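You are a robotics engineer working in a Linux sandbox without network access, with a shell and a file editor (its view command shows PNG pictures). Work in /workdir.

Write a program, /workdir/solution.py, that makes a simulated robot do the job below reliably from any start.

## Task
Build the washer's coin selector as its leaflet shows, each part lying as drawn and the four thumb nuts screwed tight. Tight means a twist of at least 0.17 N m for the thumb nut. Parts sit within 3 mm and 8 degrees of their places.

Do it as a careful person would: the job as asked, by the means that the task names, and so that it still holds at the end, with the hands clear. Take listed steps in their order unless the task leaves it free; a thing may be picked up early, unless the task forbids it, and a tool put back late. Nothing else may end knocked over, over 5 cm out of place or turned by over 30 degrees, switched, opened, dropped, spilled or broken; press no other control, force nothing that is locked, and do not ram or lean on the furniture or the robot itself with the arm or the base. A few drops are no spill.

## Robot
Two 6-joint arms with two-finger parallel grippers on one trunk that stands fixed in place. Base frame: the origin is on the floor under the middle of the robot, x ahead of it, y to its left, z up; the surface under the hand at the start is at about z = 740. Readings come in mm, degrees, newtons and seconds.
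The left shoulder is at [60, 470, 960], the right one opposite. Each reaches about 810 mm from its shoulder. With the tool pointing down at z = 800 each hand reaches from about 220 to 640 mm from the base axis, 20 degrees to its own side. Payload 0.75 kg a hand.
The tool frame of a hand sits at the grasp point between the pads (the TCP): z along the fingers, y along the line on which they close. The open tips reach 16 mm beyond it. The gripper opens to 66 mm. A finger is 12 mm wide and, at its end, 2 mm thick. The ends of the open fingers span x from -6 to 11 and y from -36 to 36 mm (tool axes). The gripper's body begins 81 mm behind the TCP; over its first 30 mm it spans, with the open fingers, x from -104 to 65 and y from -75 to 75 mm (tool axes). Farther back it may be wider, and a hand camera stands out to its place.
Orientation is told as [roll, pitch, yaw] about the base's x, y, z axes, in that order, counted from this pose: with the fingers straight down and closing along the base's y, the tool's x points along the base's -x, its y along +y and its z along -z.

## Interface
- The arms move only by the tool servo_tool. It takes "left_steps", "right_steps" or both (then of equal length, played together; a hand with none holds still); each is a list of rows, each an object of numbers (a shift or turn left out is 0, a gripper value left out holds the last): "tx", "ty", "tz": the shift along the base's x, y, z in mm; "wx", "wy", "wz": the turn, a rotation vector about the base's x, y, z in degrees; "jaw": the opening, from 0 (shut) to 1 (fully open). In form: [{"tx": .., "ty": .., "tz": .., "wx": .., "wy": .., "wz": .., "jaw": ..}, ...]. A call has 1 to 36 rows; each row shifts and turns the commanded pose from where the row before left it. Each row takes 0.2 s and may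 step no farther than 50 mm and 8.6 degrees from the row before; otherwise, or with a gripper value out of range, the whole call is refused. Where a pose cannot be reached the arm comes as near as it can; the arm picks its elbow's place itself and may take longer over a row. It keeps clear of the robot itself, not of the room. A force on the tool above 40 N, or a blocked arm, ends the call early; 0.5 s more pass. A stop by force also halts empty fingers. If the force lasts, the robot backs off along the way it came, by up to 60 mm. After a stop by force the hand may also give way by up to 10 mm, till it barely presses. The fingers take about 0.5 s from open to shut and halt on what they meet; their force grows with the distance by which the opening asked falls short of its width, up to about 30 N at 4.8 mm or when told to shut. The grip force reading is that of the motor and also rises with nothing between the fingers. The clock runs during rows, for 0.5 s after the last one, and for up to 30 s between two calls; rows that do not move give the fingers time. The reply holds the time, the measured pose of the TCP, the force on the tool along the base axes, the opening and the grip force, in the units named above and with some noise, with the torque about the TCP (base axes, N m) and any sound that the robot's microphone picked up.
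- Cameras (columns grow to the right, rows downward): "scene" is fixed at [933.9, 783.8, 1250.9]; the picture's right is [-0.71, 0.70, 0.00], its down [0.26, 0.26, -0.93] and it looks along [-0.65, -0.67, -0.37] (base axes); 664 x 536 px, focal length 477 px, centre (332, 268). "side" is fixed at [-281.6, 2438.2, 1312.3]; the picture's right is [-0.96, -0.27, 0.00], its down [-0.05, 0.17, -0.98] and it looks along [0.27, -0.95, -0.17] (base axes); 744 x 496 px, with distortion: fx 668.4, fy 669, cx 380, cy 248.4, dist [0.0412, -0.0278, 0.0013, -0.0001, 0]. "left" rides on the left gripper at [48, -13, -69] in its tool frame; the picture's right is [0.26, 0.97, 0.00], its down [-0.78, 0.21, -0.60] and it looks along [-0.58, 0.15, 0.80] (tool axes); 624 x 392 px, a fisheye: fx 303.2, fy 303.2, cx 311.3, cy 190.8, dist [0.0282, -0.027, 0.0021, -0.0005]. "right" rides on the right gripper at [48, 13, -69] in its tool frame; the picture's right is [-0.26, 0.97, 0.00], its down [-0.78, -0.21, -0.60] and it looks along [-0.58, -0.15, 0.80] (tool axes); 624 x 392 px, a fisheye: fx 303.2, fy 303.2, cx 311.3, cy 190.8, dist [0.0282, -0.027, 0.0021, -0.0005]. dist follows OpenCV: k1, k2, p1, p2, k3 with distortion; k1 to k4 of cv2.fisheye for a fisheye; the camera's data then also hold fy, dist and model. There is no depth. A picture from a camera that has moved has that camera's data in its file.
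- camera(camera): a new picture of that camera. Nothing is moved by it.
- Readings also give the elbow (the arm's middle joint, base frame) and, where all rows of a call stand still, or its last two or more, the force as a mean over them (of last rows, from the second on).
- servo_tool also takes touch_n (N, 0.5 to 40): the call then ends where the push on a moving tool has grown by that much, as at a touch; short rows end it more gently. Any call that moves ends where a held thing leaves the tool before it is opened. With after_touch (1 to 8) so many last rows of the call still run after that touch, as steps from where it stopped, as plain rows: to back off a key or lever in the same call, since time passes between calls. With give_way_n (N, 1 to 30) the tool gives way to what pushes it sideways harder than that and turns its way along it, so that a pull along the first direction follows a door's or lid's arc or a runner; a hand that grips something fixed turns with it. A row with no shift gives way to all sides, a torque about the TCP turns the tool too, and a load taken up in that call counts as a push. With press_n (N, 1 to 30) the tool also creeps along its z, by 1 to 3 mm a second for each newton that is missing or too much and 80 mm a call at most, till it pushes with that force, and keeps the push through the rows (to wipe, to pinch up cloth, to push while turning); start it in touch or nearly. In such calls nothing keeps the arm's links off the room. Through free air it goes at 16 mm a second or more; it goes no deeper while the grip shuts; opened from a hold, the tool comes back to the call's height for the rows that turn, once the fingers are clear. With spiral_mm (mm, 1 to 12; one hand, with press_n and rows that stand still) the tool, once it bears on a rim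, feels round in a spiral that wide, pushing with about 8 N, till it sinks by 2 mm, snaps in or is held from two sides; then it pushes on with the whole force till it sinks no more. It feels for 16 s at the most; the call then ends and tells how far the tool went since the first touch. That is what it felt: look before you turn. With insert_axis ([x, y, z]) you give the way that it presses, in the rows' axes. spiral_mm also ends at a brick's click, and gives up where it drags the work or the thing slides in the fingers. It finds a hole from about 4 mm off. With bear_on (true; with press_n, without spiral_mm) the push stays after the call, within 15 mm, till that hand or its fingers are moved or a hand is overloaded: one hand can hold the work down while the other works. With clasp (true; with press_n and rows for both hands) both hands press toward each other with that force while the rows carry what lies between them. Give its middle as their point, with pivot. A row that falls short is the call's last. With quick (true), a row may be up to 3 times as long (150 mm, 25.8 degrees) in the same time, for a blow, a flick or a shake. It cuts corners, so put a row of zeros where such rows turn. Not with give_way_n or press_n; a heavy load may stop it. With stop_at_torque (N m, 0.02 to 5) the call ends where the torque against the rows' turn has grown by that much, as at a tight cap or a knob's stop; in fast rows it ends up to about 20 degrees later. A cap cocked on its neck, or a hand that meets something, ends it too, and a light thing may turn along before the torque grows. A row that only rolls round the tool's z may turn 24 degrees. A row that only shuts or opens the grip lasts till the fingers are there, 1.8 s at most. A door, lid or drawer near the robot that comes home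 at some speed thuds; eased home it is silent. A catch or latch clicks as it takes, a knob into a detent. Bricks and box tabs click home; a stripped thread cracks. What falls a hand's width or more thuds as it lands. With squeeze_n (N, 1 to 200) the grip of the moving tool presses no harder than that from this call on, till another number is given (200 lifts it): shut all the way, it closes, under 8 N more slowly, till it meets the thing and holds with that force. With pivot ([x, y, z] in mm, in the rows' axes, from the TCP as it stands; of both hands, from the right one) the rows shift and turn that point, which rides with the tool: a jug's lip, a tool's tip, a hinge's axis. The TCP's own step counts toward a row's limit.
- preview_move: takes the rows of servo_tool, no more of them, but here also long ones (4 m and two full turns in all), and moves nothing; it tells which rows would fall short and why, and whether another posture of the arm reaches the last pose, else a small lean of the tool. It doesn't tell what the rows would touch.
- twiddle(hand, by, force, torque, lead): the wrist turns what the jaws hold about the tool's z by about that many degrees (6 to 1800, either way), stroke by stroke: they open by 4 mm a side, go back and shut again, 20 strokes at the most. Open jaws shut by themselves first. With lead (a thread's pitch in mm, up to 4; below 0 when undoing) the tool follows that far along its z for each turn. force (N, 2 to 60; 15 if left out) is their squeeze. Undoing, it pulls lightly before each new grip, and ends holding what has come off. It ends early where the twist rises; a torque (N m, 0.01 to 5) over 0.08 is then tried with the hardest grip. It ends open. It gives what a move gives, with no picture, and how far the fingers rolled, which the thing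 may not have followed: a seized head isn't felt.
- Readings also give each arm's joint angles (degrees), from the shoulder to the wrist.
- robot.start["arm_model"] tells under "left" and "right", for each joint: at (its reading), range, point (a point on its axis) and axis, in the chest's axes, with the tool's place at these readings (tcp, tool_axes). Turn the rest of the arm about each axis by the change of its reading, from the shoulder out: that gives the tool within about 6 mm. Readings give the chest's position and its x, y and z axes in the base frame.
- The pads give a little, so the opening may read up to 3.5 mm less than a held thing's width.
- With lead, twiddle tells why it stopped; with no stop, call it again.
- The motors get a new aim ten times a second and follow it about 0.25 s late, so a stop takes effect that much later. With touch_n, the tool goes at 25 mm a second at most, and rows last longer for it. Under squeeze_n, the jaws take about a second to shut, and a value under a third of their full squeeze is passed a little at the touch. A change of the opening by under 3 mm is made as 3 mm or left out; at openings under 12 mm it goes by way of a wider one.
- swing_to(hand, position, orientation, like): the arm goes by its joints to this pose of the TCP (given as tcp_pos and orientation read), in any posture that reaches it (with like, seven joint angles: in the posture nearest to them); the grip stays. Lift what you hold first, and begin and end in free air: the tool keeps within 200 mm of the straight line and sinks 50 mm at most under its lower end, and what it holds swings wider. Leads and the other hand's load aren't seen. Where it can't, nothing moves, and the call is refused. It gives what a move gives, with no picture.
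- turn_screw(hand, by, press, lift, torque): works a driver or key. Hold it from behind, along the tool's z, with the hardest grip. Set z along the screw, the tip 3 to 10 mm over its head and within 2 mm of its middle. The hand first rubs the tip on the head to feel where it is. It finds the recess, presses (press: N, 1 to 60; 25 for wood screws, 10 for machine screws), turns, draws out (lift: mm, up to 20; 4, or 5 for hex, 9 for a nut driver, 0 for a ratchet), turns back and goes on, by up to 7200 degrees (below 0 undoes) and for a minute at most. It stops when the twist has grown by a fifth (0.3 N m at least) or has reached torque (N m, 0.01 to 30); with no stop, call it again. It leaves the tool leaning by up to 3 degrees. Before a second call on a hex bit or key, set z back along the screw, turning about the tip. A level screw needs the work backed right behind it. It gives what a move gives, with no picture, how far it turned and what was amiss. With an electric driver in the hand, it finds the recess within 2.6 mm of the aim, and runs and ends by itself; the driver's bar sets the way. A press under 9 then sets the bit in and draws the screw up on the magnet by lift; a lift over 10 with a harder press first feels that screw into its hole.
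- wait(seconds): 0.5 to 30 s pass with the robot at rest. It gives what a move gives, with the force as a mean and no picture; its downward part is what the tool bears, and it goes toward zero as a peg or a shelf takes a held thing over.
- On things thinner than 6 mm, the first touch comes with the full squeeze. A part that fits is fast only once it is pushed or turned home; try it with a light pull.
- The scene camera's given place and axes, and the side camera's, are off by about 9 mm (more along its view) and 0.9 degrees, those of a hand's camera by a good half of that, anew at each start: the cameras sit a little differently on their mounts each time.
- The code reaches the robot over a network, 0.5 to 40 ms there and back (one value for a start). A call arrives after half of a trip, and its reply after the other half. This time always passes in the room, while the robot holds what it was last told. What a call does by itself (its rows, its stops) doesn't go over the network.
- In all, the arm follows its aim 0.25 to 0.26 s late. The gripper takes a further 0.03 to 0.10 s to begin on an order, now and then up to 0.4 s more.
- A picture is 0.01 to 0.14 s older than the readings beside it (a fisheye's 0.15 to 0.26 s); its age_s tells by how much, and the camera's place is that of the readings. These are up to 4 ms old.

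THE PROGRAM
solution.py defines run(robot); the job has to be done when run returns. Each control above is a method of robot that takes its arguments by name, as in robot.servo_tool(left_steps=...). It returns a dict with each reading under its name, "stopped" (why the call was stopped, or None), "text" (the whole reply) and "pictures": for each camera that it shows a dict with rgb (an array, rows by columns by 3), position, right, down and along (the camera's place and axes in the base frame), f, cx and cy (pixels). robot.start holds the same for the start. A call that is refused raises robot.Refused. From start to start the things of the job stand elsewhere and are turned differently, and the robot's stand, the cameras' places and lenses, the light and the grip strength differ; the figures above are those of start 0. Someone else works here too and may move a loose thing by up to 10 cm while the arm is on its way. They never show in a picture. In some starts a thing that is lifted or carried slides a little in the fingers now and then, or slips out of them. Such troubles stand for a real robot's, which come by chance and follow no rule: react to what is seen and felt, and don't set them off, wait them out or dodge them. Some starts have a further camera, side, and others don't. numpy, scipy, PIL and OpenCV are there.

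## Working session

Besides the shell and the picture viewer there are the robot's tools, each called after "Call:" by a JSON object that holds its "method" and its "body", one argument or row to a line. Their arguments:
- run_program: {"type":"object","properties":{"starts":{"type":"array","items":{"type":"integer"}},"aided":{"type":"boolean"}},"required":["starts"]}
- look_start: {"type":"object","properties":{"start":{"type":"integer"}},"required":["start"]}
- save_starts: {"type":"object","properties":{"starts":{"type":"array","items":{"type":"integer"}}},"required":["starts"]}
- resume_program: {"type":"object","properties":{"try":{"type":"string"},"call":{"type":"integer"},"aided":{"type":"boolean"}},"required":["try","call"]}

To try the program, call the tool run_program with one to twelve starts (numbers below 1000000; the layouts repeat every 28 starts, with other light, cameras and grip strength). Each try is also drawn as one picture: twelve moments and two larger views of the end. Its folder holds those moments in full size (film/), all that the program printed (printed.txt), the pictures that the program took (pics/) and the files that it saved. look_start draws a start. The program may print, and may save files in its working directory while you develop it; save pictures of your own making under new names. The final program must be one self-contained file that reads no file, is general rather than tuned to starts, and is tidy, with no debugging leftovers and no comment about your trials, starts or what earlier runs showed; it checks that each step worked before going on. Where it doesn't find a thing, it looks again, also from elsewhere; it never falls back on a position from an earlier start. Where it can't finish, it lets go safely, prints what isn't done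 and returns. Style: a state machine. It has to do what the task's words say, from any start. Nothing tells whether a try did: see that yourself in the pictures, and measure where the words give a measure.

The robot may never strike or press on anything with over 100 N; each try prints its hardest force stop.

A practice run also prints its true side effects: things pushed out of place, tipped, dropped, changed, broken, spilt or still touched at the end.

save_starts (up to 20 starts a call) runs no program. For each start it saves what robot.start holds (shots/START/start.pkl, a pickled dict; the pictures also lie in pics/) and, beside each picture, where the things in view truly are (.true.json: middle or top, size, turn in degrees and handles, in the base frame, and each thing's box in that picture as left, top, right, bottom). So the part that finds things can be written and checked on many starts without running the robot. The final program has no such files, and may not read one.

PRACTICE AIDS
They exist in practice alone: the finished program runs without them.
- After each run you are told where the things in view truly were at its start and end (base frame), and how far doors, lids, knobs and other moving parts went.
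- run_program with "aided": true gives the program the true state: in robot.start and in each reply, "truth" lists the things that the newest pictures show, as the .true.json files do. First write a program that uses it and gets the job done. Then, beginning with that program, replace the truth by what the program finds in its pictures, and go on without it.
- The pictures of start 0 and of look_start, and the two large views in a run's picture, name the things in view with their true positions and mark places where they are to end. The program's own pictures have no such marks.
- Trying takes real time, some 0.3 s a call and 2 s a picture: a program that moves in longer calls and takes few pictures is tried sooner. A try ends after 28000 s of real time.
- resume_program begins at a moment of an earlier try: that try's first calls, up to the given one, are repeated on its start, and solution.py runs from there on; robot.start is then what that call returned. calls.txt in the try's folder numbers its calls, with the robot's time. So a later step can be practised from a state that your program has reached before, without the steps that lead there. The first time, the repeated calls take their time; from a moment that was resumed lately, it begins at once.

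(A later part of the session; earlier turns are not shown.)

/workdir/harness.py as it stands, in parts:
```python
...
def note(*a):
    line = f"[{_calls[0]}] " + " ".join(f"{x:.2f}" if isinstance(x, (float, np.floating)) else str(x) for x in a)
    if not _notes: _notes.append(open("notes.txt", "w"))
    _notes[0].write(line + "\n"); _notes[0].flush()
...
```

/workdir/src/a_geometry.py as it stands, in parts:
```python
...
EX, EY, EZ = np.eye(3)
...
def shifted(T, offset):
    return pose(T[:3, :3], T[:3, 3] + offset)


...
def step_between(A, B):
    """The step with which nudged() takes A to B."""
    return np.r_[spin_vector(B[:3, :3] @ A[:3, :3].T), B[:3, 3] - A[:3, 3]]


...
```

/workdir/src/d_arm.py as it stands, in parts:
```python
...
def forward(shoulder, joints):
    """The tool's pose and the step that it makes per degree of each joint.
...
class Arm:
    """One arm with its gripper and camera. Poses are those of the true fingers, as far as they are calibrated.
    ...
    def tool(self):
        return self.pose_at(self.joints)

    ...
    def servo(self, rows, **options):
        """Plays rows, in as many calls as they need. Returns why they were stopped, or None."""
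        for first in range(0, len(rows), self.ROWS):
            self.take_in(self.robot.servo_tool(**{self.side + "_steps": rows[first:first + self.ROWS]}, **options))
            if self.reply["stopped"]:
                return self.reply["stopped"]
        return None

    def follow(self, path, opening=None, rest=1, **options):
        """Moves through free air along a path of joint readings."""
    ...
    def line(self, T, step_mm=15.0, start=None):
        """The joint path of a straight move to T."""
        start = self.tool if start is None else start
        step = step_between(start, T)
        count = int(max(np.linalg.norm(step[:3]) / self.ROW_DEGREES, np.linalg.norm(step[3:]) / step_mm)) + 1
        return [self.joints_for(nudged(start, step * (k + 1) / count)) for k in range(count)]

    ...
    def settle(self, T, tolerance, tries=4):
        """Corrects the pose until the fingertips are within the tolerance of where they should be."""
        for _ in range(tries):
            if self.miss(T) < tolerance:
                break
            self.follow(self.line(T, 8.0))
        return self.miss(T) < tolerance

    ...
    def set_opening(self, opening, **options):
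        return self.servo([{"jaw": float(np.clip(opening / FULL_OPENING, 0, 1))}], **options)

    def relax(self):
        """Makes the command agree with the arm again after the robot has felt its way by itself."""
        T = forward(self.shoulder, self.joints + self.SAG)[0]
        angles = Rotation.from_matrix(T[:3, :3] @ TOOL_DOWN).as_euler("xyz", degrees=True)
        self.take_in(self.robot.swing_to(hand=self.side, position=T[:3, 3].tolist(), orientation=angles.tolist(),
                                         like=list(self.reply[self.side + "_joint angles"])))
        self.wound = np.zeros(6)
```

```bash
cd /workdir && cat exp1a.py exp2.py exp3.py harness.py build.py dev.py tr.py t8.py vw.py; ls runs runs/012_start23 | head -60
```

```text
NAMES={'long coin ramp':LONG_RAMP,'short coin ramp':SHORT_RAMP,'parting wedge':PARTING_WEDGE,'brake magnet':MAGNET,'gauge roller':ROLLER,'cover spacer':SPACER,'bounce anvil':ANVIL,'thumb nut':NUT,'coin cradle':CRADLE,'return lever':LEVER,'counting switch':SWITCH,'selector cover':COVER}
SAFE=835.
def down(x,y,z,yaw=0,lean=0): return pose(spin(EZ*yaw)@spin(-EY*lean)@TOOL_DOWN,(x,y,z))
def park(arm): arm.travel(down(300,430*arm.sign,940),900)
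def sight(world,arm,picture=None,spread=0):
    picture=picture or arm.look(world.blockers())
    f=search_plate(picture,world.plate,spread,10) if spread else fit_pose(PLATE,[picture],picture.best_shift(PLATE,world.plate,6)[1],stiffness(1,3),expected=world.plate)
    note('sight',arm.side,f.score,f.count,step_between(world.plate,f.T));keep('plate',picture,[('plate',f.T)])
    if f.score>.45: world.calibration.add(picture,f)
    return f
def setup(robot):
    arms=[Arm(robot,s) for s in('left','right')];cal=Calibration(arms);world=World(cal)
    for t in robot.start.get('truth',[]):
        if t['name'] in NAMES: world.things.append(Thing(NAMES[t['name']],pose(spin(EZ*t['yaw']),t['centre'])))
    park(arms[1])
    for arm in arms:
        s=arm.sign;pics=[]
        for x,y in((280,480),(420,480),(420,280),(260,280),(260,60),(400,60)):
            arm.travel(down(x,y*s,910),900);pics.append(arm.look())
        find_mount(arm,pics);pics=[arm.picture(p.data,p.joints,p.opening) for p in pics]
        sc,T,p=max(((*guess_plate(p),p) for p in pics[-3:]),key=lambda a:a[0]);f=search_plate(p,T,8,12);note('plate',sc,f.score,f.T[:3,3]);cal.add(p,f)
        out=unit(cal.plate[:3,3]-arm.shoulder);az=heading(out)
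        for k,(yaw,lean,z) in enumerate(((0,10,850),(80,0,850),(-80,0,850),(0,30,830))):
            T=pose(spin(EZ*az)@spin(-EY*(lean+8))@spin(EZ*yaw)@TOOL_DOWN,[*(cal.plate[:2,3]-out[:2]*(75-2*lean)),z]);arm.travel(T,830);sight(world,arm,spread=4 if k<3 else 0)
        note('cal',cal.plate[:3,3],heading(cal.plate[:,0]),cal.state[6:]);park(arm)
    return world,arms
def locate(world,thing,pic,span,sd=3.):
    k=thing.kind;ray=unit(thing.T[:3,3]-pic.eye)
    c=sorted((pic.best_shift(k.shape,thing.T@pose(spin(EZ*a)),span) for a in((0,) if k.is_round else(0,-6,6))),key=lambda c:-c[0])[0][1]
    way=unit(c[:3,3]-pic.eye);c[:3,3]=pic.eye+way*(thing.T[2,3]-pic.eye[2])/way[2]
    f=fit_pose(k.shape,[pic],c,stiffness([.5,.5,8],[10,10,sd]));note('locate',k.name,f.score,f.count,step_between(thing.T,f.T));keep('locate',pic,[(k,f.T)]);return f
def centred(kind,hold,part):
    """part pose in the tool frame after the pads have squared it"""
    a=part[:3,:3]@hold.grip.across;m=carry(part,hold.grip.middle)
    if kind.is_round:
        z=part[:3,2];R=aligning(z,z*[1,0,1])
    else: R=aligning(a,EY*np.sign(a[1]))
    return pose(R@part[:3,:3],R@(part[:3,3]-m)+m*[1,0,1])
def pick(world,arm,thing,goals):
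    m=plan_move(world,arm,thing,thing.T,goals);k=thing.kind
    arm.travel(shifted(m.pick.tool,HOVER*EZ),SAFE,m.pick.opening+8 if m.pick.opening<58 else 66)
    rel=inverse(thing.T)@m.pick.tool
    f=locate(world,thing,arm.look(),30,1.);thing.T=f.T if not k.is_round else pose(thing.T[:3,:3],f.T[:3,3])
    arm.follow(arm.line(shifted(thing.T@rel,16*EZ),8),m.pick.opening)
    f=locate(world,thing,arm.look(),6,1.);thing.T=f.T if not k.is_round else pose(thing.T[:3,:3],f.T[:3,3])
    T=thing.T@rel;arm.follow(arm.line(T,5));arm.settle(T,1.3,3)
    before=arm.tool;arm.set_opening(0);note('grip',arm.opening,m.hold.grip.width,arm.reply[arm.side+'_finger_force'],step_between(before,arm.tool))
    arm.held=centred(k,m.hold,inverse(before)@thing.T)
    arm.follow(arm.line(shifted(arm.tool,25*EZ),8));in_hand(world,arm,thing,arm.look())
    return m
def in_hand(world,arm,thing,pic):
    k=thing.kind;T=pic.tool@arm.held
    f=fit_pose(k.shape,[pic],T,stiffness([1.5,2.5,1.5],[1.2,.4,1.0],pic.tool[:3,:3]));new=inverse(pic.tool)@f.T
    note('in hand',k.name,f.score,f.count,step_between(arm.held,new),'pos',new[:3,3]);keep('hand',pic,[(k,f.T)])
    if f.score>.35: arm.held=new
def target_for(kind,arm,goal,planned_tool):
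    if kind.is_round:
        part=planned_tool@arm.held;R=aligning(part[:3,2],goal[:3,2]*np.sign(part[:3,2]@goal[:3,2]))
        return pose(R@part[:3,:3],goal[:3,3])@inverse(arm.held)
    return goal@inverse(arm.held)
def aim(world,arm,thing,m,seat):
    k=thing.kind;pic=arm.look(world.blockers());in_hand(world,arm,thing,pic)
    pic.blockers.append((k.shape,pic.tool@arm.held,1.));rel=inverse(world.plate)@m.place.part;f=sight(world,arm,pic)
    plate=world.plate
    if f.score>.45: plate=arm.pose_at(pic.joints)@inverse(pic.tool)@f.T
    return target_for(k,arm,plate@rel,m.place.tool)
def report(arm,thing,T,tag):
    e=step_between(T@arm.held,arm.tool@arm.held);note(tag,thing.kind.name,'part err',e,'F',arm.reply[arm.side+'_force'],'w',arm.opening);return e
def place2(world,arm,thing,m,seat):
    k=thing.kind;T=target_for(k,arm,m.place.part,m.place.tool)
    catch=k.catch-(seat[2,3]-k.half_height if k is NUT else COVER_TOP-4 if k is COVER else 0)
    arm.travel(shifted(T,(catch+14)*EZ),SAFE+(15 if k.catch>20 else 0))
    T=aim(world,arm,thing,m,seat);H=shifted(T,(catch+5)*EZ);arm.follow(arm.line(H,5))
    for attempt in range(3):
        T=aim(world,arm,thing,m,seat);H=shifted(T,(catch+2)*EZ);arm.settle(H,0.9,5);report(arm,thing,H,'above')
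        arm.follow(arm.line(shifted(T,(catch-7)*EZ),2.5));e=report(arm,thing,T,'down')
        T2=aim(world,arm,thing,m,seat);e=report(arm,thing,T2,'seen')
        if k is NUT: return T
        if e[5]<catch-3.5: break
        if attempt==1:
            arm.servo([{}]*3,press_n=5,spiral_mm=3,insert_axis=[0,0,-1]);e=report(arm,thing,T,'spiral')
            arm.relax();e=report(arm,thing,T,'relaxed')
            if e[5]<catch-3.5: break
        arm.follow(arm.line(shifted(T,(catch+3)*EZ),4))
    arm.follow(arm.line(shifted(T,-1*EZ),4));e=report(arm,thing,T,'down2')
    arm.servo([{}]*4,press_n=5,insert_axis=[0,0,-1]);e=report(arm,thing,T,'pressed')
    T2=aim(world,arm,thing,m,seat);e=report(arm,thing,T2,'seen')
    arm.relax();e=report(arm,thing,T,'relaxed')
    arm.set_opening(m.place.opening);report(arm,thing,T,'opened');arm.follow(arm.line(shifted(arm.tool,45*EZ),8))
    pic=arm.look(world.blockers());S=world.plate@seat;f=fit_pose(k.shape,[pic],S,stiffness(2,2));note('check',k.name,f.score,step_between(S,f.T));keep('check',pic,[(k,f.T)])
    thing.seat=seat
def add_truth(world,robot):
    for e in _log:
        if e[0]=='camera':
            for t in e[3].get('truth',[]):
                if t['name'] in NAMES and not any(np.linalg.norm(q.T[:3,3]-t['centre'])<5 for q in world.things): world.things.append(Thing(NAMES[t['name']],pose(spin(EZ*t['yaw']),t['centre'])))
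def choose(world,arms,kind,seat):
    plans=[(plan_move(world,a,t,t.T,[world.plate@seat]),t) for a in arms for t in world.things if t.kind is kind and t.seat is None]
    plans=[p for p in plans if p[0]]
    if not plans: note('no plan',kind.name);return None,None
    m,thing=min(plans,key=lambda p:p[0].cost);arm=m.arm;note('=====',kind.name,arm.side,m.cost,'lean',angle(m.place.tool[:3,2],-EZ))
    other=arms[1-arms.index(arm)]
    if abs(other.tool[1,3])<380: park(other)
    return pick(world,arm,thing,[world.plate@seat]),thing
def run(robot):
    world,arms=setup(robot);add_truth(world,robot)
    for k in (SPACER,COVER):
        for seat in k.seats:
            m,thing=choose(world,arms,k,seat)
            if m: place2(world,m.arm,thing,m,seat)
    for seat in NUT.seats[2:3]:
        m,thing=choose(world,arms,NUT,seat);arm=m.arm
        T=place2(world,arm,thing,m,seat)
        for by,kw in((180,dict(lead=1)),(720,dict(lead=1))):
            arm.take_in(robot.twiddle(hand=arm.side,by=by,**kw));report(arm,thing,T,'twiddled');pic=arm.look()
            note([t for t in _log[-1][3].get('truth',[]) if 'nut' in t['name']])
def down(x,y,z,yaw=0,lean=0): return pose(spin(EZ*yaw)@spin(-EY*lean)@TOOL_DOWN,(x,y,z))
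def run(robot):
    L,R=arms=[Arm(robot,s) for s in('left','right')]
    R.travel(down(520,-200,860,30,0),900);L.travel(down(560,200,860,-30,15),900)
    def both(rows,tag,**k):
        r=robot.servo_tool(left_steps=rows,right_steps=rows,**k)
        for a in arms: a.take_in(r)
        note(tag,*[x for a in arms for x in(a.tool[:3,3],a.joints)])
    for i in range(16): both([{'tz':30},{},{'tz':-22},{'tz':-4},{'tz':-4},{}],'A')
    for i in range(8): both([{'tz':.05},{'tz':-.05},{}],'B')
    for i in range(8): both([{'tz':-.5},{}],'C')
    for i in range(8): both([{'tz':-2},{}],'E')
    for i in range(4): both([{},{}],'S')
    T=R.tool
    def swing(T):
        ang=Rotation.from_matrix(T[:3,:3]@TOOL_DOWN).as_euler('xyz',degrees=True)
        R.take_in(robot.swing_to(hand='right',position=T[:3,3].tolist(),orientation=ang.tolist(),like=list(R.reply['right_joint angles'])))
    for i in range(10):
        swing(shifted(T,40*EZ));swing(shifted(T,10*EZ));note('D',R.tool[:3,3],R.joints,R.reply['time_s'])


# ================================================================ development harness
import pickle, time, traceback
np.set_printoptions(precision=2, suppress=True, linewidth=220)
_log = []; _notes = []; _t0 = time.time(); _calls = [0]
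def note(*a):
    line = f"[{_calls[0]}] " + " ".join(f"{x:.2f}" if isinstance(x, (float, np.floating)) else str(x) for x in a)
    if not _notes: _notes.append(open("notes.txt", "w"))
    _notes[0].write(line + "\n"); _notes[0].flush()
def keep(tag, picture, items=()):
    _log.append(("keep", tag, _calls[0], picture.data.get("call"), picture.camera, picture.tool, picture.opening, [(getattr(k, "name", k), T) for k, T in items]))
class Spy:
    def __init__(self, robot): self._r = robot; self.start = robot.start; self.Refused = robot.Refused; self.truth = {}
    def __getattr__(self, name):
        f = getattr(self._r, name)
        def call(**k):
            r = f(**k); _calls[0] += 1
            q = {a: b for a, b in r.items() if a != "pictures"}
            for cam, p in (r.get("pictures") or {}).items():
                p["call"] = _calls[0]
                q["pic"] = {**p, "rgb": cv2.imencode(".jpg", p["rgb"], [cv2.IMWRITE_JPEG_QUALITY, 97, cv2.IMWRITE_JPEG_SAMPLING_FACTOR, cv2.IMWRITE_JPEG_SAMPLING_FACTOR_444])[1]}
            _log.append((name, _calls[0], k, q))
            extra = [l for l in r["text"].split("\n") if not l.startswith(("left_", "right_", "time_s", "chest", "head pan")) and "joints allow" not in l and "stops so far" not in l]
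            if name != "camera" and (extra or r["stopped"]): note("   >>", name, " | ".join(extra)[:400])
            return r
        return call
_run = run
def run(robot):
    try: _run(Spy(robot))
    except BaseException:
        note(traceback.format_exc()); print(traceback.format_exc()[-700:])
    finally:
        pickle.dump(_log, open("log.pkl", "wb")); print(f"calls {_calls[0]} real {time.time() - _t0:.0f} cpu {time.process_time():.0f}")
import glob,sys
src=''.join(open(f).read() for f in sorted(glob.glob('/workdir/src/*.py')))
if sys.argv[1:]==['final']: src=''.join(l for l in src.splitlines(True) if not l.rstrip().endswith('#D'))
else: src+=''.join('\n\n'+open(f).read() for f in sys.argv[1:])+open('/workdir/harness.py').read()
compile(src,'solution.py','exec');open('/workdir/solution.py','w').write(src);print(len(src.splitlines()),'lines')
"""exec the sources into this namespace + drawing helpers"""
import glob as _g, pickle, json, time, sys, glob
from scipy.optimize import least_squares
for _f in sorted(_g.glob('/workdir/src/*.py')): exec(compile(open(_f).read(),_f,'exec'))
np.set_printoptions(precision=2,suppress=True,linewidth=200)
def save(f,im): cv2.imwrite(f,np.ascontiguousarray(im[...,::-1]))
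def loadpic(f):
    p=json.load(open(f.replace('.png','.json'))); p['rgb']=cv2.imread(f)[...,::-1].copy(); return p
def camT(p): return pose(Rotation.from_matrix(np.array([p['right'],p['down'],p['along']]).T).as_matrix(),p['position'])
def overlay(pic,items,z=2,crop=None,size=None,text=None,r=1.0):
    if crop is not None:
        (u,v),half=crop;z=size/(2*half);o=np.array([u-half,v-half])
        im=cv2.warpAffine(pic.rgb,np.array([[z,0,-o[0]*z],[0,z,-o[1]*z]]),(size,size),flags=cv2.INTER_CUBIC)
    else:
        o=np.array([-.5+.5/z]*2);im=cv2.resize(pic.rgb,None,fx=z,fy=z,interpolation=cv2.INTER_CUBIC)
    for shape,T in items:
        _,px,_,sil=pic.trace(shape,T)
        for p,s in zip(px,sil): cv2.circle(im,tuple(int(a) for a in (p-o)*z*16),int(16*r),(255,0,255) if s else (0,255,255),-1,cv2.LINE_AA,4)
    im=np.ascontiguousarray(im[::-1,::-1])
    if text:
        for i,l in enumerate(text.split('\n')): cv2.putText(im,l,(3,13+14*i),0,.45,(0,0,0),3);cv2.putText(im,l,(3,13+14*i),0,.45,(255,255,255),1)
    return im
def sheet(ims,cols,f='/workdir/pics/m1.png'):
    ims=list(ims);ims+=[ims[0]*0]*(-len(ims)%cols);save(f,np.vstack([np.hstack(ims[i:i+cols]) for i in range(0,len(ims),cols)]))
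def note(*a): print(*[f"{x:.2f}" if isinstance(x,(float,np.floating)) else x for x in a])
def keep(*a,**k): pass
class Run:
    def __init__(s,d):
        s.log=pickle.load(open(d+'/log.pkl','rb'));s.calls={e[1]:e for e in s.log if e[0]!='keep'};s.keeps=[e for e in s.log if e[0]=='keep']
    def data(s,n):
        p=dict(s.calls[n][3]['pic']);p['rgb']=cv2.imdecode(p['rgb'],1);return p
    def picture(s,k):
        p=Picture(s.data(k[3]),k[4],[(fingers(round(k[6])),k[5],1.)]);p.tool=k[5];p.opening=k[6];p.data=s.data(k[3]);return p
    def items(s,k): return [(PLATE if n=='plate' else [q for q in KINDS if q.name==n][0].shape,T) for n,T in k[7]]
class Still:
    def __init__(s,n): s.start=pickle.load(open(f'/workdir/shots/{n}/start.pkl','rb'))
from dev import *
NAMES={'long coin ramp':LONG_RAMP,'short coin ramp':SHORT_RAMP,'parting wedge':PARTING_WEDGE,'brake magnet':MAGNET,'gauge roller':ROLLER,'cover spacer':SPACER,'bounce anvil':ANVIL,'thumb nut':NUT,'coin cradle':CRADLE,'return lever':LEVER,'counting switch':SWITCH,'selector cover':COVER}
def truth(s):
    T={}
    for f in glob.glob(f'/workdir/shots/{s%28}/pics/*.true.json'):
        for t in json.load(open(f))['things']: T[(t['name'],tuple(t['centre']))]=t
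    return list(T.values())
def mkworld(s):
    r=Still(s);arms=[Arm(r,h) for h in('left','right')];w=World(Calibration(arms))
    for t in truth(s):
        th=Thing(NAMES[t['name']],pose(spin(EZ*t['yaw']),t['centre']));th.tilt=t['tilt'];w.things.append(th)
    c=[t for t in w.things if t.kind is COVER][0].T[:3,3];w.calibration.plate=pose(spin(-90*EZ),[c[0]-50,c[1]-275,761])
    return w,arms
from tr import *
print(json.dumps(truth(1)[:3]))
for s in map(int,sys.argv[1:]):
    w,arms=mkworld(s);print('==',s,w.plate[:2,3]);t0=time.time()
    for k in KINDS:
        seats=list(k.seats)
        for th in [t for t in w.things if t.kind is k]:
            st=seats.pop(0);t=time.time();ms=[plan_move(w,a,th,th.T,[w.plate@st]) for a in arms];ms=[m for m in ms if m];m=min(ms,key=lambda m:m.cost) if ms else None
            if m: print(f"{k.name:10s} {m.arm.side:5s} cost {m.cost:.1f} w {m.hold.grip.width} hc {m.hold.cost:.1f} pick {m.pick.cost:.1f} o{m.pick.opening} r{m.pick.roll} place {m.place.cost:.1f} o{m.place.opening} r{m.place.roll} lean {angle(m.place.tool[:3,2],-EZ):.0f}",m.arm.joints_for(m.place.tool).round(),f'{time.time()-t:.2f}')
            else: print(k.name,'none',th.T[:3,3],f'{time.time()-t:.2f}')
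            th.seat=st
"""vw.py run_dir mode calls...   mode: crop / full / raw"""
from dev import *
r=Run('runs/'+sys.argv[1]);mode=sys.argv[2];ims=[]
for n in sys.argv[3:]:
    n,_,tag=n.partition(':');ks=[k for k in r.keeps if k[3]==int(n) and(not tag or k[1]==tag)]
    if not ks:
        im=np.ascontiguousarray(r.data(int(n))['rgb'][::-1,::-1]);ims.append(im if mode!='crop' else cv2.resize(im,(400,400)));continue
    p=r.picture(ks[0]);items=[i for k in ks for i in r.items(k)];txt=f"{n} "+' '.join(k[1] for k in ks)
    if mode=='crop':
        S,T=items[0];c=T[:3,3];ims.append(overlay(p,items,crop=(p.project(c),(min(S.reach,100)+12)*303/np.linalg.norm(c-p.eye)),size=400,text=txt))
    else: ims.append(overlay(p,items if mode=='full' else [],z=1,text=txt,r=.6))
sheet(ims,min(len(ims),4 if mode=='crop' else 2 if len(ims)<5 else 3))
runs:
002_start1
004_start0
005_start4
006_start4
007_start4
008_start22
008_start4
008_start6
009_start4
010_start25
011_start25
012_start23
012_start25
013_start25

runs/012_start23:
calls.txt
film
film.png
log.pkl
notes.txt
pics
printed.txt
solution.py
```

```bash
cd /workdir && tail -45 runs/012_start23/notes.txt | cut -c1-330; tail -22 runs/012_start23/calls.txt | cut -c1-200
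```

```text
[203] seen cover part err [ 0.43  0.04  0.02  0.23 -1.53 17.36] F [0.8, -0.7, 6.1] w 13.30
[204]    >> servo_tool the left tool went since the first touch: [-2.3, 2.1, -18.9] | stopped in row 3 (left hand): it sank and bears again, or is held from two sides; the commanded pose is now the measured one
[204] spiral cover part err [-1.13 -0.81  0.18 -1.8   1.6  -1.25] F [-4.7, 6.5, 0.4] w 13.30
[205] relaxed cover part err [-1.03 -0.71  0.26 -2.23  1.83 -1.17] F [-5.4, 7.9, -0.2] w 13.30
[206] follow left 2 want [ 0.02  2.02 -4.19  0.28  3.41 -0.18] miss [ 0.04 -0.24  0.48 -0.05 -0.23 -0.2 ] mm [-0.31  0.82 -0.05] 
[206] down2 cover part err [-0.03  0.07  0.28 -0.31  0.81 -1.05] F [-13.1, 16.1, 2.8] w 13.30
[207] pressed cover part err [-0.03  0.07  0.28 -0.11  0.81 -1.35] F [-0.3, 2.8, 10.2] w 13.30
[208] in hand cover 0.69 107 [ 0.77  0.64  0.24  0.23 -0.36 -0.9 ] pos [ 1.73  0.83 16.87]
[208] sight left 0.73 414 [-0.09 -0.13  0.16 -0.28 -0.12  0.36]
[208] seen cover part err [ 0.12 -0.54 -0.07  0.1  -0.51 -0.62] F [-0.3, 2.8, 10.2] w 13.30
[209] relaxed cover part err [ 0.18  0.28  0.23 -0.47  0.98 -0.83] F [-9.8, 11.5, -1.6] w 13.30
[210] opened cover part err [ 0.18  0.28  0.23 -0.66  1.18 -0.93] F [-7.7, 9.0, 0.0] w 20.40
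[211] follow left 7 want [ 0.   -2.95 -3.06  0.26  5.97 -0.71] miss [-0.03  0.54 -0.21 -0.18 -0.08  0.44] mm [-0.6  -0.69 -4.35] 
[212] check cover 0.56 [-0.24 -1.82 -0.74  0.21 -0.98 -0.21]
[212] ===== nut left 0.00 lean 0.21
[213] follow left 8 want [-16.91   4.88  -3.54   6.28   7.41   3.98] miss [-0.17 -0.3   0.21  0.16 -0.3  -0.32] mm [-0.75 -1.29  1.92] 
[214] locate nut 0.73 69 [-0.1   0.05  9.31  2.48 -4.69  2.48]
[215] follow left 4 want [ 0.28  3.53 -2.52 -0.24 -0.54  0.44] miss [ 0.3  -1.17  2.25 -0.16 -0.98  0.27] mm [0.93 4.14 0.39] 
[216] locate nut 0.70 69 [-0.15  0.14  2.06  0.21 -0.88  0.8 ]
[217] follow left 5 want [-0.25  2.45 -1.9   0.11 -0.57 -0.18] miss [ 0.28 -0.55  0.65  0.11 -0.28 -0.01] mm [2.82 1.55 2.32] 
[218] follow left 2 want [-0.28  0.55 -0.65 -0.11  0.28  0.01] miss [-0.01  0.26 -0.38  0.06  0.58 -0.09] mm [-0.33  1.07 -0.75] 
[219] grip 23.30 25 33.10 [0. 0. 0. 0. 0. 0.]
[220] follow left 5 want [ 0.   -1.96 -0.95 -0.    2.91  0.  ] miss [-0.12  0.57 -0.32 -0.2   0.11  0.15] mm [-2.02 -0.23 -4.21] 
[221] in hand nut 0.76 53 [-0.1   0.07  0.   -1.13 -0.35 -0.14] pos [ 3.12 -0.35 14.09]
[223] follow left 42 want [ 15.92 -23.51  38.15   0.15 -14.9  263.2 ] miss [-0.56 -0.29 -0.08  0.81  0.07 -0.59] mm [-1.28 -2.17  2.97] 
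[224] in hand nut 0.76 53 [ 0.33 -2.49  0.01 -0.4   0.03  0.71] pos [ 2.71 -0.33 14.8 ]
[224] sight left 0.66 562 [ 0.   -0.42  0.3  -0.2   0.12 -0.06]
[225] follow left 4 want [-0.39 -0.79  3.89  1.48 -4.94 -1.39] miss [ 0.28 -0.5   0.3  -0.42  0.28  0.6 ] mm [-0.04  2.01  2.9 ] 
[226] in hand nut 0.70 52 [-0.39 -0.11 -0.01 -0.19 -0.04  0.26] pos [ 2.52 -0.37 15.06]
[226] sight left 0.65 568 [-0.01 -0.38  0.26 -0.15 -0.05  0.02]
[227] follow left 2 want [-0.46  0.63 -0.05  0.69 -0.47 -0.93] miss [-0.18 -0.14  0.54  0.1  -0.37 -0.24] mm [-1.95  0.4  -1.3 ] 
[228] follow left 2 want [ 0.18  0.14 -0.54 -0.1   0.37  0.24] miss [-0.21 -0.08  0.25  0.16 -0.05 -0.28] mm [-1.68 -0.   -0.41] 
[229] follow left 2 want [ 0.21  0.08 -0.25 -0.16  0.05  0.28] miss [ 0.13 -0.03  0.06 -0.16  0.05 -0.29] mm [ 0.18  0.8  -0.09] 
[229] above nut part err [-0.03  0.16  0.49  0.13  0.82 -0.1 ] F [-7.5, 9.5, 1.2] w 23.30
[230] follow left 5 want [-0.13  0.87  0.28  0.19 -1.24  0.23] miss [ 0.14 -0.63 -0.28 -0.17  0.97  0.36] mm [0.49 0.59 6.81] 
[230] down nut part err [-0.02  0.14 -0.11  0.46  0.58 14.8 ] F [-4.6, 5.7, 12.0] w 23.30
[231] in hand nut 0.73 52 [-0.41 -1.34 -0.02  0.   -0.01 -0.34] pos [ 2.52 -0.38 14.72]
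[231] sight left 0.65 554 [-0.04 -0.39  0.3   0.39 -0.22  0.14]
[231] seen nut part err [-0.36  1.5  -0.1   1.34 -0.26 14.89] F [-4.6, 5.7, 12.0] w 23.30
[232]    >> twiddle fingers rolled: 35.0 | strokes: 3 | stopped: the arm has no room for the strokes
[232] twiddled nut part err [  0.96  -0.16 -19.17   0.69   0.88   4.82] F [0.9, -0.7, -0.5] w 24.10
[233] [{'name': 'thumb nut', 'centre': [381.0, 83.0, 793.0], 'size': [25.0, 25.0, 13.0], 'yaw': 11.0, 'tilt': 0, 'foot_top_z': [787.0, 800.0]}, {'name': 'thumb nut', 'centre': [273.0, 245.0, 757.0], 'size': [25.0, 25.0, 13.0], 'yaw': -117.0, 'tilt': 0, 'foot_top_z': [751.0, 764.0]}]
[234]    >> twiddle fingers rolled: 324.0 | strokes: 6 | stopped: the arm has no room for the strokes
[234] twiddled nut part err [  1.82  -0.54 -28.64   0.35   0.89   4.41] F [6.5, -7.9, 3.2] w 23.70
[235] [{'name': 'thumb nut', 'centre': [381.0, 83.0, 792.0], 'size': [25.0, 25.0, 13.0], 'yaw': 49.0, 'tilt': 0, 'foot_top_z': [786.0, 799.0]}, {'name': 'thumb nut', 'centre': [273.0, 245.0, 757.0], 'size': [25.0, 25.0, 13.0], 'yaw': -117.0, 'tilt': 0, 'foot_top_z': [751.0, 764.0]}]
214 285.8 s camera
215 287.2 s servo_tool
216 287.2 s camera
217 288.7 s servo_tool
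218 289.7 s servo_tool
219 290.6 s servo_tool
220 292.1 s servo_tool
221 292.1 s camera
222 299.9 s servo_tool
223 301.6 s servo_tool
224 301.6 s camera
225 303.0 s servo_tool
226 303.0 s camera
227 304.0 s servo_tool
228 304.9 s servo_tool
229 305.8 s servo_tool
230 307.3 s servo_tool
231 307.4 s camera
232 332.4 s twiddle
233 332.4 s camera
234 382.2 s twiddle
235 382.2 s camera
```

```bash
cd /workdir && cat > exp4.py <<'EOF'
def run(robot):
    robot.start['pictures']={s:robot.camera(camera=s)['pictures'][s] for s in('left','right')}
    arm=Arm(robot,'left')
    def tell(tag,look=True):
        r=arm.reply;s=''
        if look:
            tr=robot.camera(camera='left').get('truth',[])
            s=[(t['name'][:5],t['centre'],t['yaw'],t['tilt']) for t in tr if ('nut' in t['name'] and t['centre'][2]>775) or 'selector cover' in t['name']]
        note(tag,r['time_s'],arm.tool[:3,3],'q6',arm.joints[5],r['left_joint angles'][-1],'F',r['left_force'],'tq',r['left_wrist_torque'],'w',arm.opening,r['left_finger_force'],s)
    tell('start');T0=arm.tool
    arm.servo([{}]*8,press_n=5,insert_axis=[0,0,-1]);tell('pressed')
    arm.relax();tell('relaxed')
    arm.set_opening(36);tell('open')
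    # true nut centre was 14.8 above its seat with the tool at T0, at tool x=2.5,y=-.4,z=14.7
    T=shifted(T0,T0[:3,:3]@[2.5,-.4,0]+EZ*(-14.8-6.5+3.5+1.3))
    arm.follow(arm.line(shifted(T,4*EZ),3));arm.follow(arm.line(T,2));arm.settle(T,.7,4);tell('placed');note('err',step_between(T,arm.tool))
    def roll(deg,step=23.5,pre=[],post=[],**k):
        z=forward(arm.shoulder,arm.joints)[0][:3,2];n=int(abs(deg)/step)+1
        return arm.servo(pre+[dict(zip(('wx','wy','wz'),(z*deg/n).tolist())) for _ in range(n)]+post,**k)
    for stroke in range(9):
        roll(-150-arm.joints[5],pre=[{'jaw':34/66}],post=[{'jaw':0}],squeeze_n=15);tell('back',False)
        st=roll(300,stop_at_torque=0.1);tell('stroke')
        if st: break
    for i in range(6):
        if arm.joints[5]>130: roll(-100,pre=[{'jaw':34/66}],post=[{'jaw':0}])
        roll(3,post=[{},{},{}]);tell('step15')
    arm.servo([{'jaw':34/66}]);roll(-100-arm.joints[5],post=[{'jaw':0}],squeeze_n=200);tell('hard')
    for i in range(16):
        roll(2 if i<8 else 6,post=[{},{},{}]);tell('step')
    arm.servo([{'jaw':34/66}]);tell('end')
EOF
python3 build.py exp4.py
```

```text
1155 lines
```

Call:
{"method": "resume_program", "body": {
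  "try": "012_start23",
  "call": 230,
  "aided": true
}}

```text
start 23: the program ran to its end; ended at 365 s after 70 calls; force stops 1, the hardest at 40 N; side effects: cs nut1 is still touched; picture: runs/014_start23/film.png
truly, at the start (base frame, mm): long coin ramp middle [351.0, -216.0, 758.0], turned 148.0 degrees; short coin ramp middle [390.0, -358.0, 758.0], turned -62.0 degrees; parting wedge middle [581.0, -43.0, 747.0], turned 37.0 degrees; brake magnet middle [610.0, 77.0, 747.0], turned 99.0 degrees; gauge roller middle [370.0, -413.0, 758.0], turned -2.0 degrees; bounce anvil middle [417.0, -304.0, 758.0], turned -49.0 degrees; coin cradle middle [550.0, -111.0, 758.0], turned -176.0 degrees; return lever middle [435.0, -443.0, 758.0], turned -49.0 degrees; counting switch middle [445.0, -198.0, 758.0], turned -136.0 degrees; selector cover middle [490.0, 275.0, 776.0], turned -90.0 degrees; cover spacer middle [299.0, 159.0, 759.0], turned 2.0 degrees; cover spacer middle [300.0, 68.0, 759.0], turned 17.0 degrees; cover spacer middle [370.0, 290.0, 759.0], turned -90.0 degrees; cover spacer middle [297.0, 359.0, 759.0], turned 12.0 degrees; thumb nut middle [293.0, -66.0, 757.0], turned -68.0 degrees; thumb nut middle [273.0, 245.0, 757.0], turned -117.0 degrees
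truly, at the end (base frame, mm): long coin ramp middle [351.0, -216.0, 758.0], turned 148.0 degrees; short coin ramp middle [390.0, -358.0, 758.0], turned -62.0 degrees; parting wedge middle [581.0, -43.0, 747.0], turned 37.0 degrees; brake magnet middle [610.0, 77.0, 747.0], turned 99.0 degrees; gauge roller middle [370.0, -413.0, 758.0], turned -2.0 degrees; bounce anvil middle [417.0, -304.0, 758.0], turned -49.0 degrees; coin cradle middle [550.0, -111.0, 758.0], turned -176.0 degrees; return lever middle [435.0, -443.0, 758.0], turned -49.0 degrees; counting switch middle [445.0, -198.0, 758.0], turned -136.0 degrees; selector cover middle [435.0, 0.0, 788.0], turned 90.0 degrees; cover spacer middle [495.0, 76.0, 769.0], turned -165.0 degrees; cover spacer middle [488.0, -82.0, 769.0], turned -70.0 degrees; cover spacer middle [382.0, 83.0, 769.0], turned -97.0 degrees; cover spacer middle [382.0, -82.0, 769.0], turned 53.0 degrees; thumb nut middle [382.0, 83.0, 793.0], turned 12.0 degrees; thumb nut middle [273.0, 245.0, 757.0], turned -117.0 degrees
calls 70 real 451 cpu 1
```

```bash
cd /workdir && cat runs/014_start23/notes.txt | cut -c1-300 | grep -v follow | head -50
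```

```text
[3] start 307.30 [382.6  87.4 815.6] q6 128.31 -128.30 F [-4.6, 5.7, 12.7] tq [0.28, 0.24, 0.07] w 23.30 33.30 [('selec', [435.0, -1.0, 788.0], 90.0, 0), ('thumb', [381.0, 82.0, 801.0], 45.0, 1)]
[5] pressed 309.50 [382.6  87.4 815.5] q6 128.31 -128.30 F [-5.6, 6.2, 8.5] tq [0.07, 0.1, 0.04] w 23.30 32.90 [('selec', [435.0, -1.0, 788.0], 90.0, 0), ('thumb', [381.0, 82.0, 801.0], 45.0, 1)]
[7] relaxed 310.30 [382.   88.1 813.1] q6 128.26 -128.30 F [1.4, -1.3, -4.0] tq [-0.22, -0.16, -0.02] w 23.30 33.10 [('selec', [435.0, -1.0, 788.0], 90.0, 0), ('thumb', [381.0, 83.0, 798.0], 45.0, 1)]
[9] open 311.30 [382.4  87.6 813.1] q6 128.30 -128.30 F [8.3, -9.7, -2.7] tq [0.21, 0.2, 0.05] w 36.30 0.10 [('selec', [435.0, -1.0, 788.0], 90.0, 0), ('thumb', [381.0, 83.0, 793.0], 45.0, 0)]
[13]    >> servo_tool stopped in row 3 (left hand): the force on the tool passed its limit at 40 N (the readings are from after the stop); the commanded pose is now the measured one
[15] placed 317.30 [385.6  87.6 799. ] q6 128.13 -128.10 F [3.1, -2.6, -7.2] tq [-0.15, -0.2, -0.05] w 36.30 0.00 [('selec', [435.0, 0.0, 788.0], 90.0, 0), ('thumb', [381.0, 83.0, 793.0], 45.0, 0)]
[15] err [ 0.2   0.1   0.31  0.5  -0.15 -0.21]
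[16] back 322.00 [390.4  83.4 813.9] q6 -147.38 147.30 F [-1.5, 2.1, 2.8] tq [-0.08, -0.02, 0.04] w 0.00 1.70 
[18] stroke 325.20 [390.1  81.2 814.1] q6 151.43 -151.40 F [7.6, -8.0, 3.8] tq [0.19, 0.09, -0.01] w 0.00 1.90 [('selec', [435.0, 0.0, 788.0], 90.0, 0), ('thumb', [381.0, 83.0, 793.0], 37.0, 0)]
[19] back 330.50 [385.4  81.7 810.6] q6 -149.13 149.10 F [1.7, -3.6, -0.9] tq [0.24, 0.12, 0.01] w 22.20 15.10 
[20]    >> servo_tool stopped in row 4 (left hand): the held thing left the tool; the commanded pose is now the measured one
[21] stroke 332.00 [374.2  75.7 810.8] q6 -78.02 77.90 F [-1.4, 1.4, -0.7] tq [-0.08, 0.04, 0.01] w 0.70 0.10 [('selec', [435.0, 0.0, 788.0], 90.0, 0), ('thumb', [381.0, 83.0, 793.0], 39.0, 0)]
[23] step15 333.30 [374.1  75.2 810.1] q6 -74.94 74.80 F [5.4, -6.4, 0.2] tq [0.26, 0.07, -0.03] w 0.70 0.00 [('selec', [435.0, 0.0, 788.0], 90.0, 0), ('thumb', [381.0, 83.0, 793.0], 39.0, 0)]
[25] step15 334.70 [373.5  75.7 809.5] q6 -72.21 72.20 F [5.5, -8.0, -0.1] tq [0.15, 0.21, 0.04] w 0.70 0.00 [('selec', [435.0, 0.0, 788.0], 90.0, 0), ('thumb', [381.0, 83.0, 793.0], 38.0, 0)]
[27] step15 336.00 [373.4  75.7 809.6] q6 -69.25 69.20 F [0.4, -1.1, -1.6] tq [-0.27, -0.1, 0.05] w 0.70 0.10 [('selec', [435.0, 0.0, 788.0], 90.0, 0), ('thumb', [381.0, 83.0, 793.0], 39.0, 0)]
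[29] step15 337.40 [373.2  75.4 809.2] q6 -66.17 66.10 F [5.8, -8.2, -1.4] tq [0.26, 0.1, -0.01] w 0.70 0.00 [('selec', [435.0, 0.0, 788.0], 90.0, 0), ('thumb', [381.0, 83.0, 793.0], 39.0, 0)]
[31] step15 338.70 [373.2  75.5 809.2] q6 -63.18 63.10 F [4.6, -4.8, -0.3] tq [-0.02, 0.02, 0.05] w 0.70 0.20 [('selec', [435.0, 0.0, 788.0], 90.0, 0), ('thumb', [381.0, 83.0, 793.0], 39.0, 0)]
[33] step15 340.00 [372.8  75.6 810.9] q6 -60.02 59.90 F [-5.6, 7.4, -1.2] tq [-0.15, -0.23, -0.02] w 0.70 0.10 [('selec', [435.0, 0.0, 788.0], 90.0, 0), ('thumb', [381.0, 83.0, 793.0], 38.0, 0)]
[36] hard 343.10 [374.2  76.3 810.9] q6 -100.18 100.10 F [-1.5, 1.5, 0.6] tq [0.18, 0.12, -0.05] w 0.00 25.50 [('selec', [435.0, 0.0, 788.0], 90.0, 0), ('thumb', [381.0, 83.0, 793.0], 30.0, 0)]
[38] step 344.40 [374.2  76.4 810.9] q6 -98.94 98.90 F [1.8, -1.4, -0.1] tq [0.14, 0.18, 0.06] w 0.00 26.20 [('selec', [435.0, 0.0, 788.0], 90.0, 0), ('thumb', [381.0, 83.0, 793.0], 30.0, 0)]
[40] step 345.80 [374.4  76.4 810.9] q6 -96.76 96.70 F [-2.3, 1.9, -0.1] tq [-0.01, 0.08, 0.08] w 0.00 25.70 [('selec', [435.0, 0.0, 788.0], 90.0, 0), ('thumb', [381.0, 83.0, 793.0], 30.0, 0)]
[42] step 347.10 [374.2  76.2 812. ] q6 -94.60 94.50 F [-1.5, 2.9, 1.3] tq [0.1, 0.16, 0.06] w 0.00 25.50 [('selec', [435.0, 0.0, 788.0], 90.0, 0), ('thumb', [381.0, 83.0, 793.0], 30.0, 0)]
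[44] step 348.50 [374.4  76.2 812. ] q6 -92.79 92.70 F [-2.7, 1.3, 0.5] tq [-0.07, 0.08, 0.03] w 0.00 26.00 [('selec', [435.0, 0.0, 788.0], 90.0, 0), ('thumb', [381.0, 83.0, 793.0], 30.0, 0)]
[46] step 349.80 [374.4  75.8 812.7] q6 -90.46 90.40 F [-7.4, 9.3, 2.2] tq [-0.11, -0.18, -0.04] w 0.00 25.80 [('selec', [435.0, 0.0, 788.0], 90.0, 0), ('thumb', [381.0, 83.0, 793.0], 30.0, 0)]
[48] step 351.10 [374.7  75.7 812.7] q6 -88.64 88.60 F [-2.2, 3.7, 2.2] tq [0.16, 0.21, 0.06] w 0.00 25.70 [('selec', [435.0, 0.0, 788.0], 90.0, 0), ('thumb', [381.0, 83.0, 793.0], 30.0, 0)]
[50] step 352.50 [374.5  75.5 812.7] q6 -86.60 86.60 F [-6.0, 8.6, 0.4] tq [-0.15, -0.24, -0.04] w 0.00 25.80 [('selec', [435.0, 0.0, 788.0], 90.0, 0), ('thumb', [381.0, 83.0, 793.0], 30.0, 0)]
[52] step 353.80 [374.3  74.8 813.5] q6 -84.59 84.50 F [-4.7, 7.3, 1.4] tq [-0.01, -0.16, 0.0] w 0.00 25.90 [('selec', [435.0, 0.0, 788.0], 90.0, 0), ('thumb', [381.0, 83.0, 793.0], 30.0, 0)]
[54] step 355.10 [374.9  73.9 813.5] q6 -77.94 77.80 F [-3.9, 2.9, 2.3] tq [-0.1, -0.16, -0.02] w 0.00 26.00 [('selec', [435.0, 0.0, 788.0], 90.0, 0), ('thumb', [381.0, 83.0, 793.0], 30.0, 0)]
[56] step 356.50 [374.7  73.8 813.4] q6 -72.27 72.20 F [-3.0, 4.5, 2.1] tq [-0.04, -0.08, -0.03] w 0.00 25.90 [('selec', [435.0, 0.0, 788.0], 90.0, 0), ('thumb', [381.0, 83.0, 793.0], 30.0, 0)]
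[58] step 357.80 [375.4  74.4 813.3] q6 -66.02 65.90 F [-0.6, -0.6, 1.5] tq [0.11, -0.01, -0.03] w 0.00 26.30 [('selec', [435.0, 0.0, 788.0], 90.0, 0), ('thumb', [381.0, 83.0, 793.0], 30.0, 0)]
[60] step 359.20 [375.1  74.2 813.2] q6 -59.83 59.70 F [-1.3, 1.3, 0.8] tq [-0.11, -0.16, 0.0] w 0.00 26.40 [('selec', [435.0, 0.0, 788.0], 90.0, 0), ('thumb', [381.0, 83.0, 793.0], 30.0, 0)]
[62] step 360.50 [374.7  74.3 813.2] q6 -53.80 53.70 F [-5.3, 6.2, 1.1] tq [-0.17, -0.18, 0.03] w 0.00 25.80 [('selec', [435.0, 0.0, 788.0], 90.0, 0), ('thumb', [381.0, 83.0, 793.0], 30.0, 0)]
[64] step 361.80 [374.8  74.3 813.1] q6 -47.79 47.70 F [-1.3, 1.6, 1.0] tq [-0.1, -0.15, 0.01] w 0.00 25.50 [('selec', [435.0, 0.0, 788.0], 90.0, 0), ('thumb', [381.0, 83.0, 793.0], 30.0, 0)]
[66] step 363.20 [374.6  74.3 813. ] q6 -41.65 41.60 F [-1.0, 1.3, 1.0] tq [-0.15, -0.18, -0.01] w 0.00 25.40 [('selec', [435.0, 0.0, 788.0], 90.0, 0), ('thumb', [381.0, 83.0, 793.0], 30.0, 0)]
[68] step 364.50 [374.   74.1 812. ] q6 -35.52 35.50 F [-0.6, 0.9, 0.0] tq [-0.13, -0.18, -0.03] w 0.00 25.80 [('selec', [435.0, 0.0, 788.0], 90.0, 0), ('thumb', [381.0, 83.0, 793.0], 30.0, 0)]
[70] end 365.50 [366.5  68.3 812.4] q6 -35.22 35.20 F [-1.8, -1.0, 1.5] tq [0.0, 0.14, 0.03] w 33.70 0.00 [('selec', [435.0, 0.0, 788.0], 90.0, 0), ('thumb', [382.0, 83.0, 793.0], 12.0, 0)]
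```

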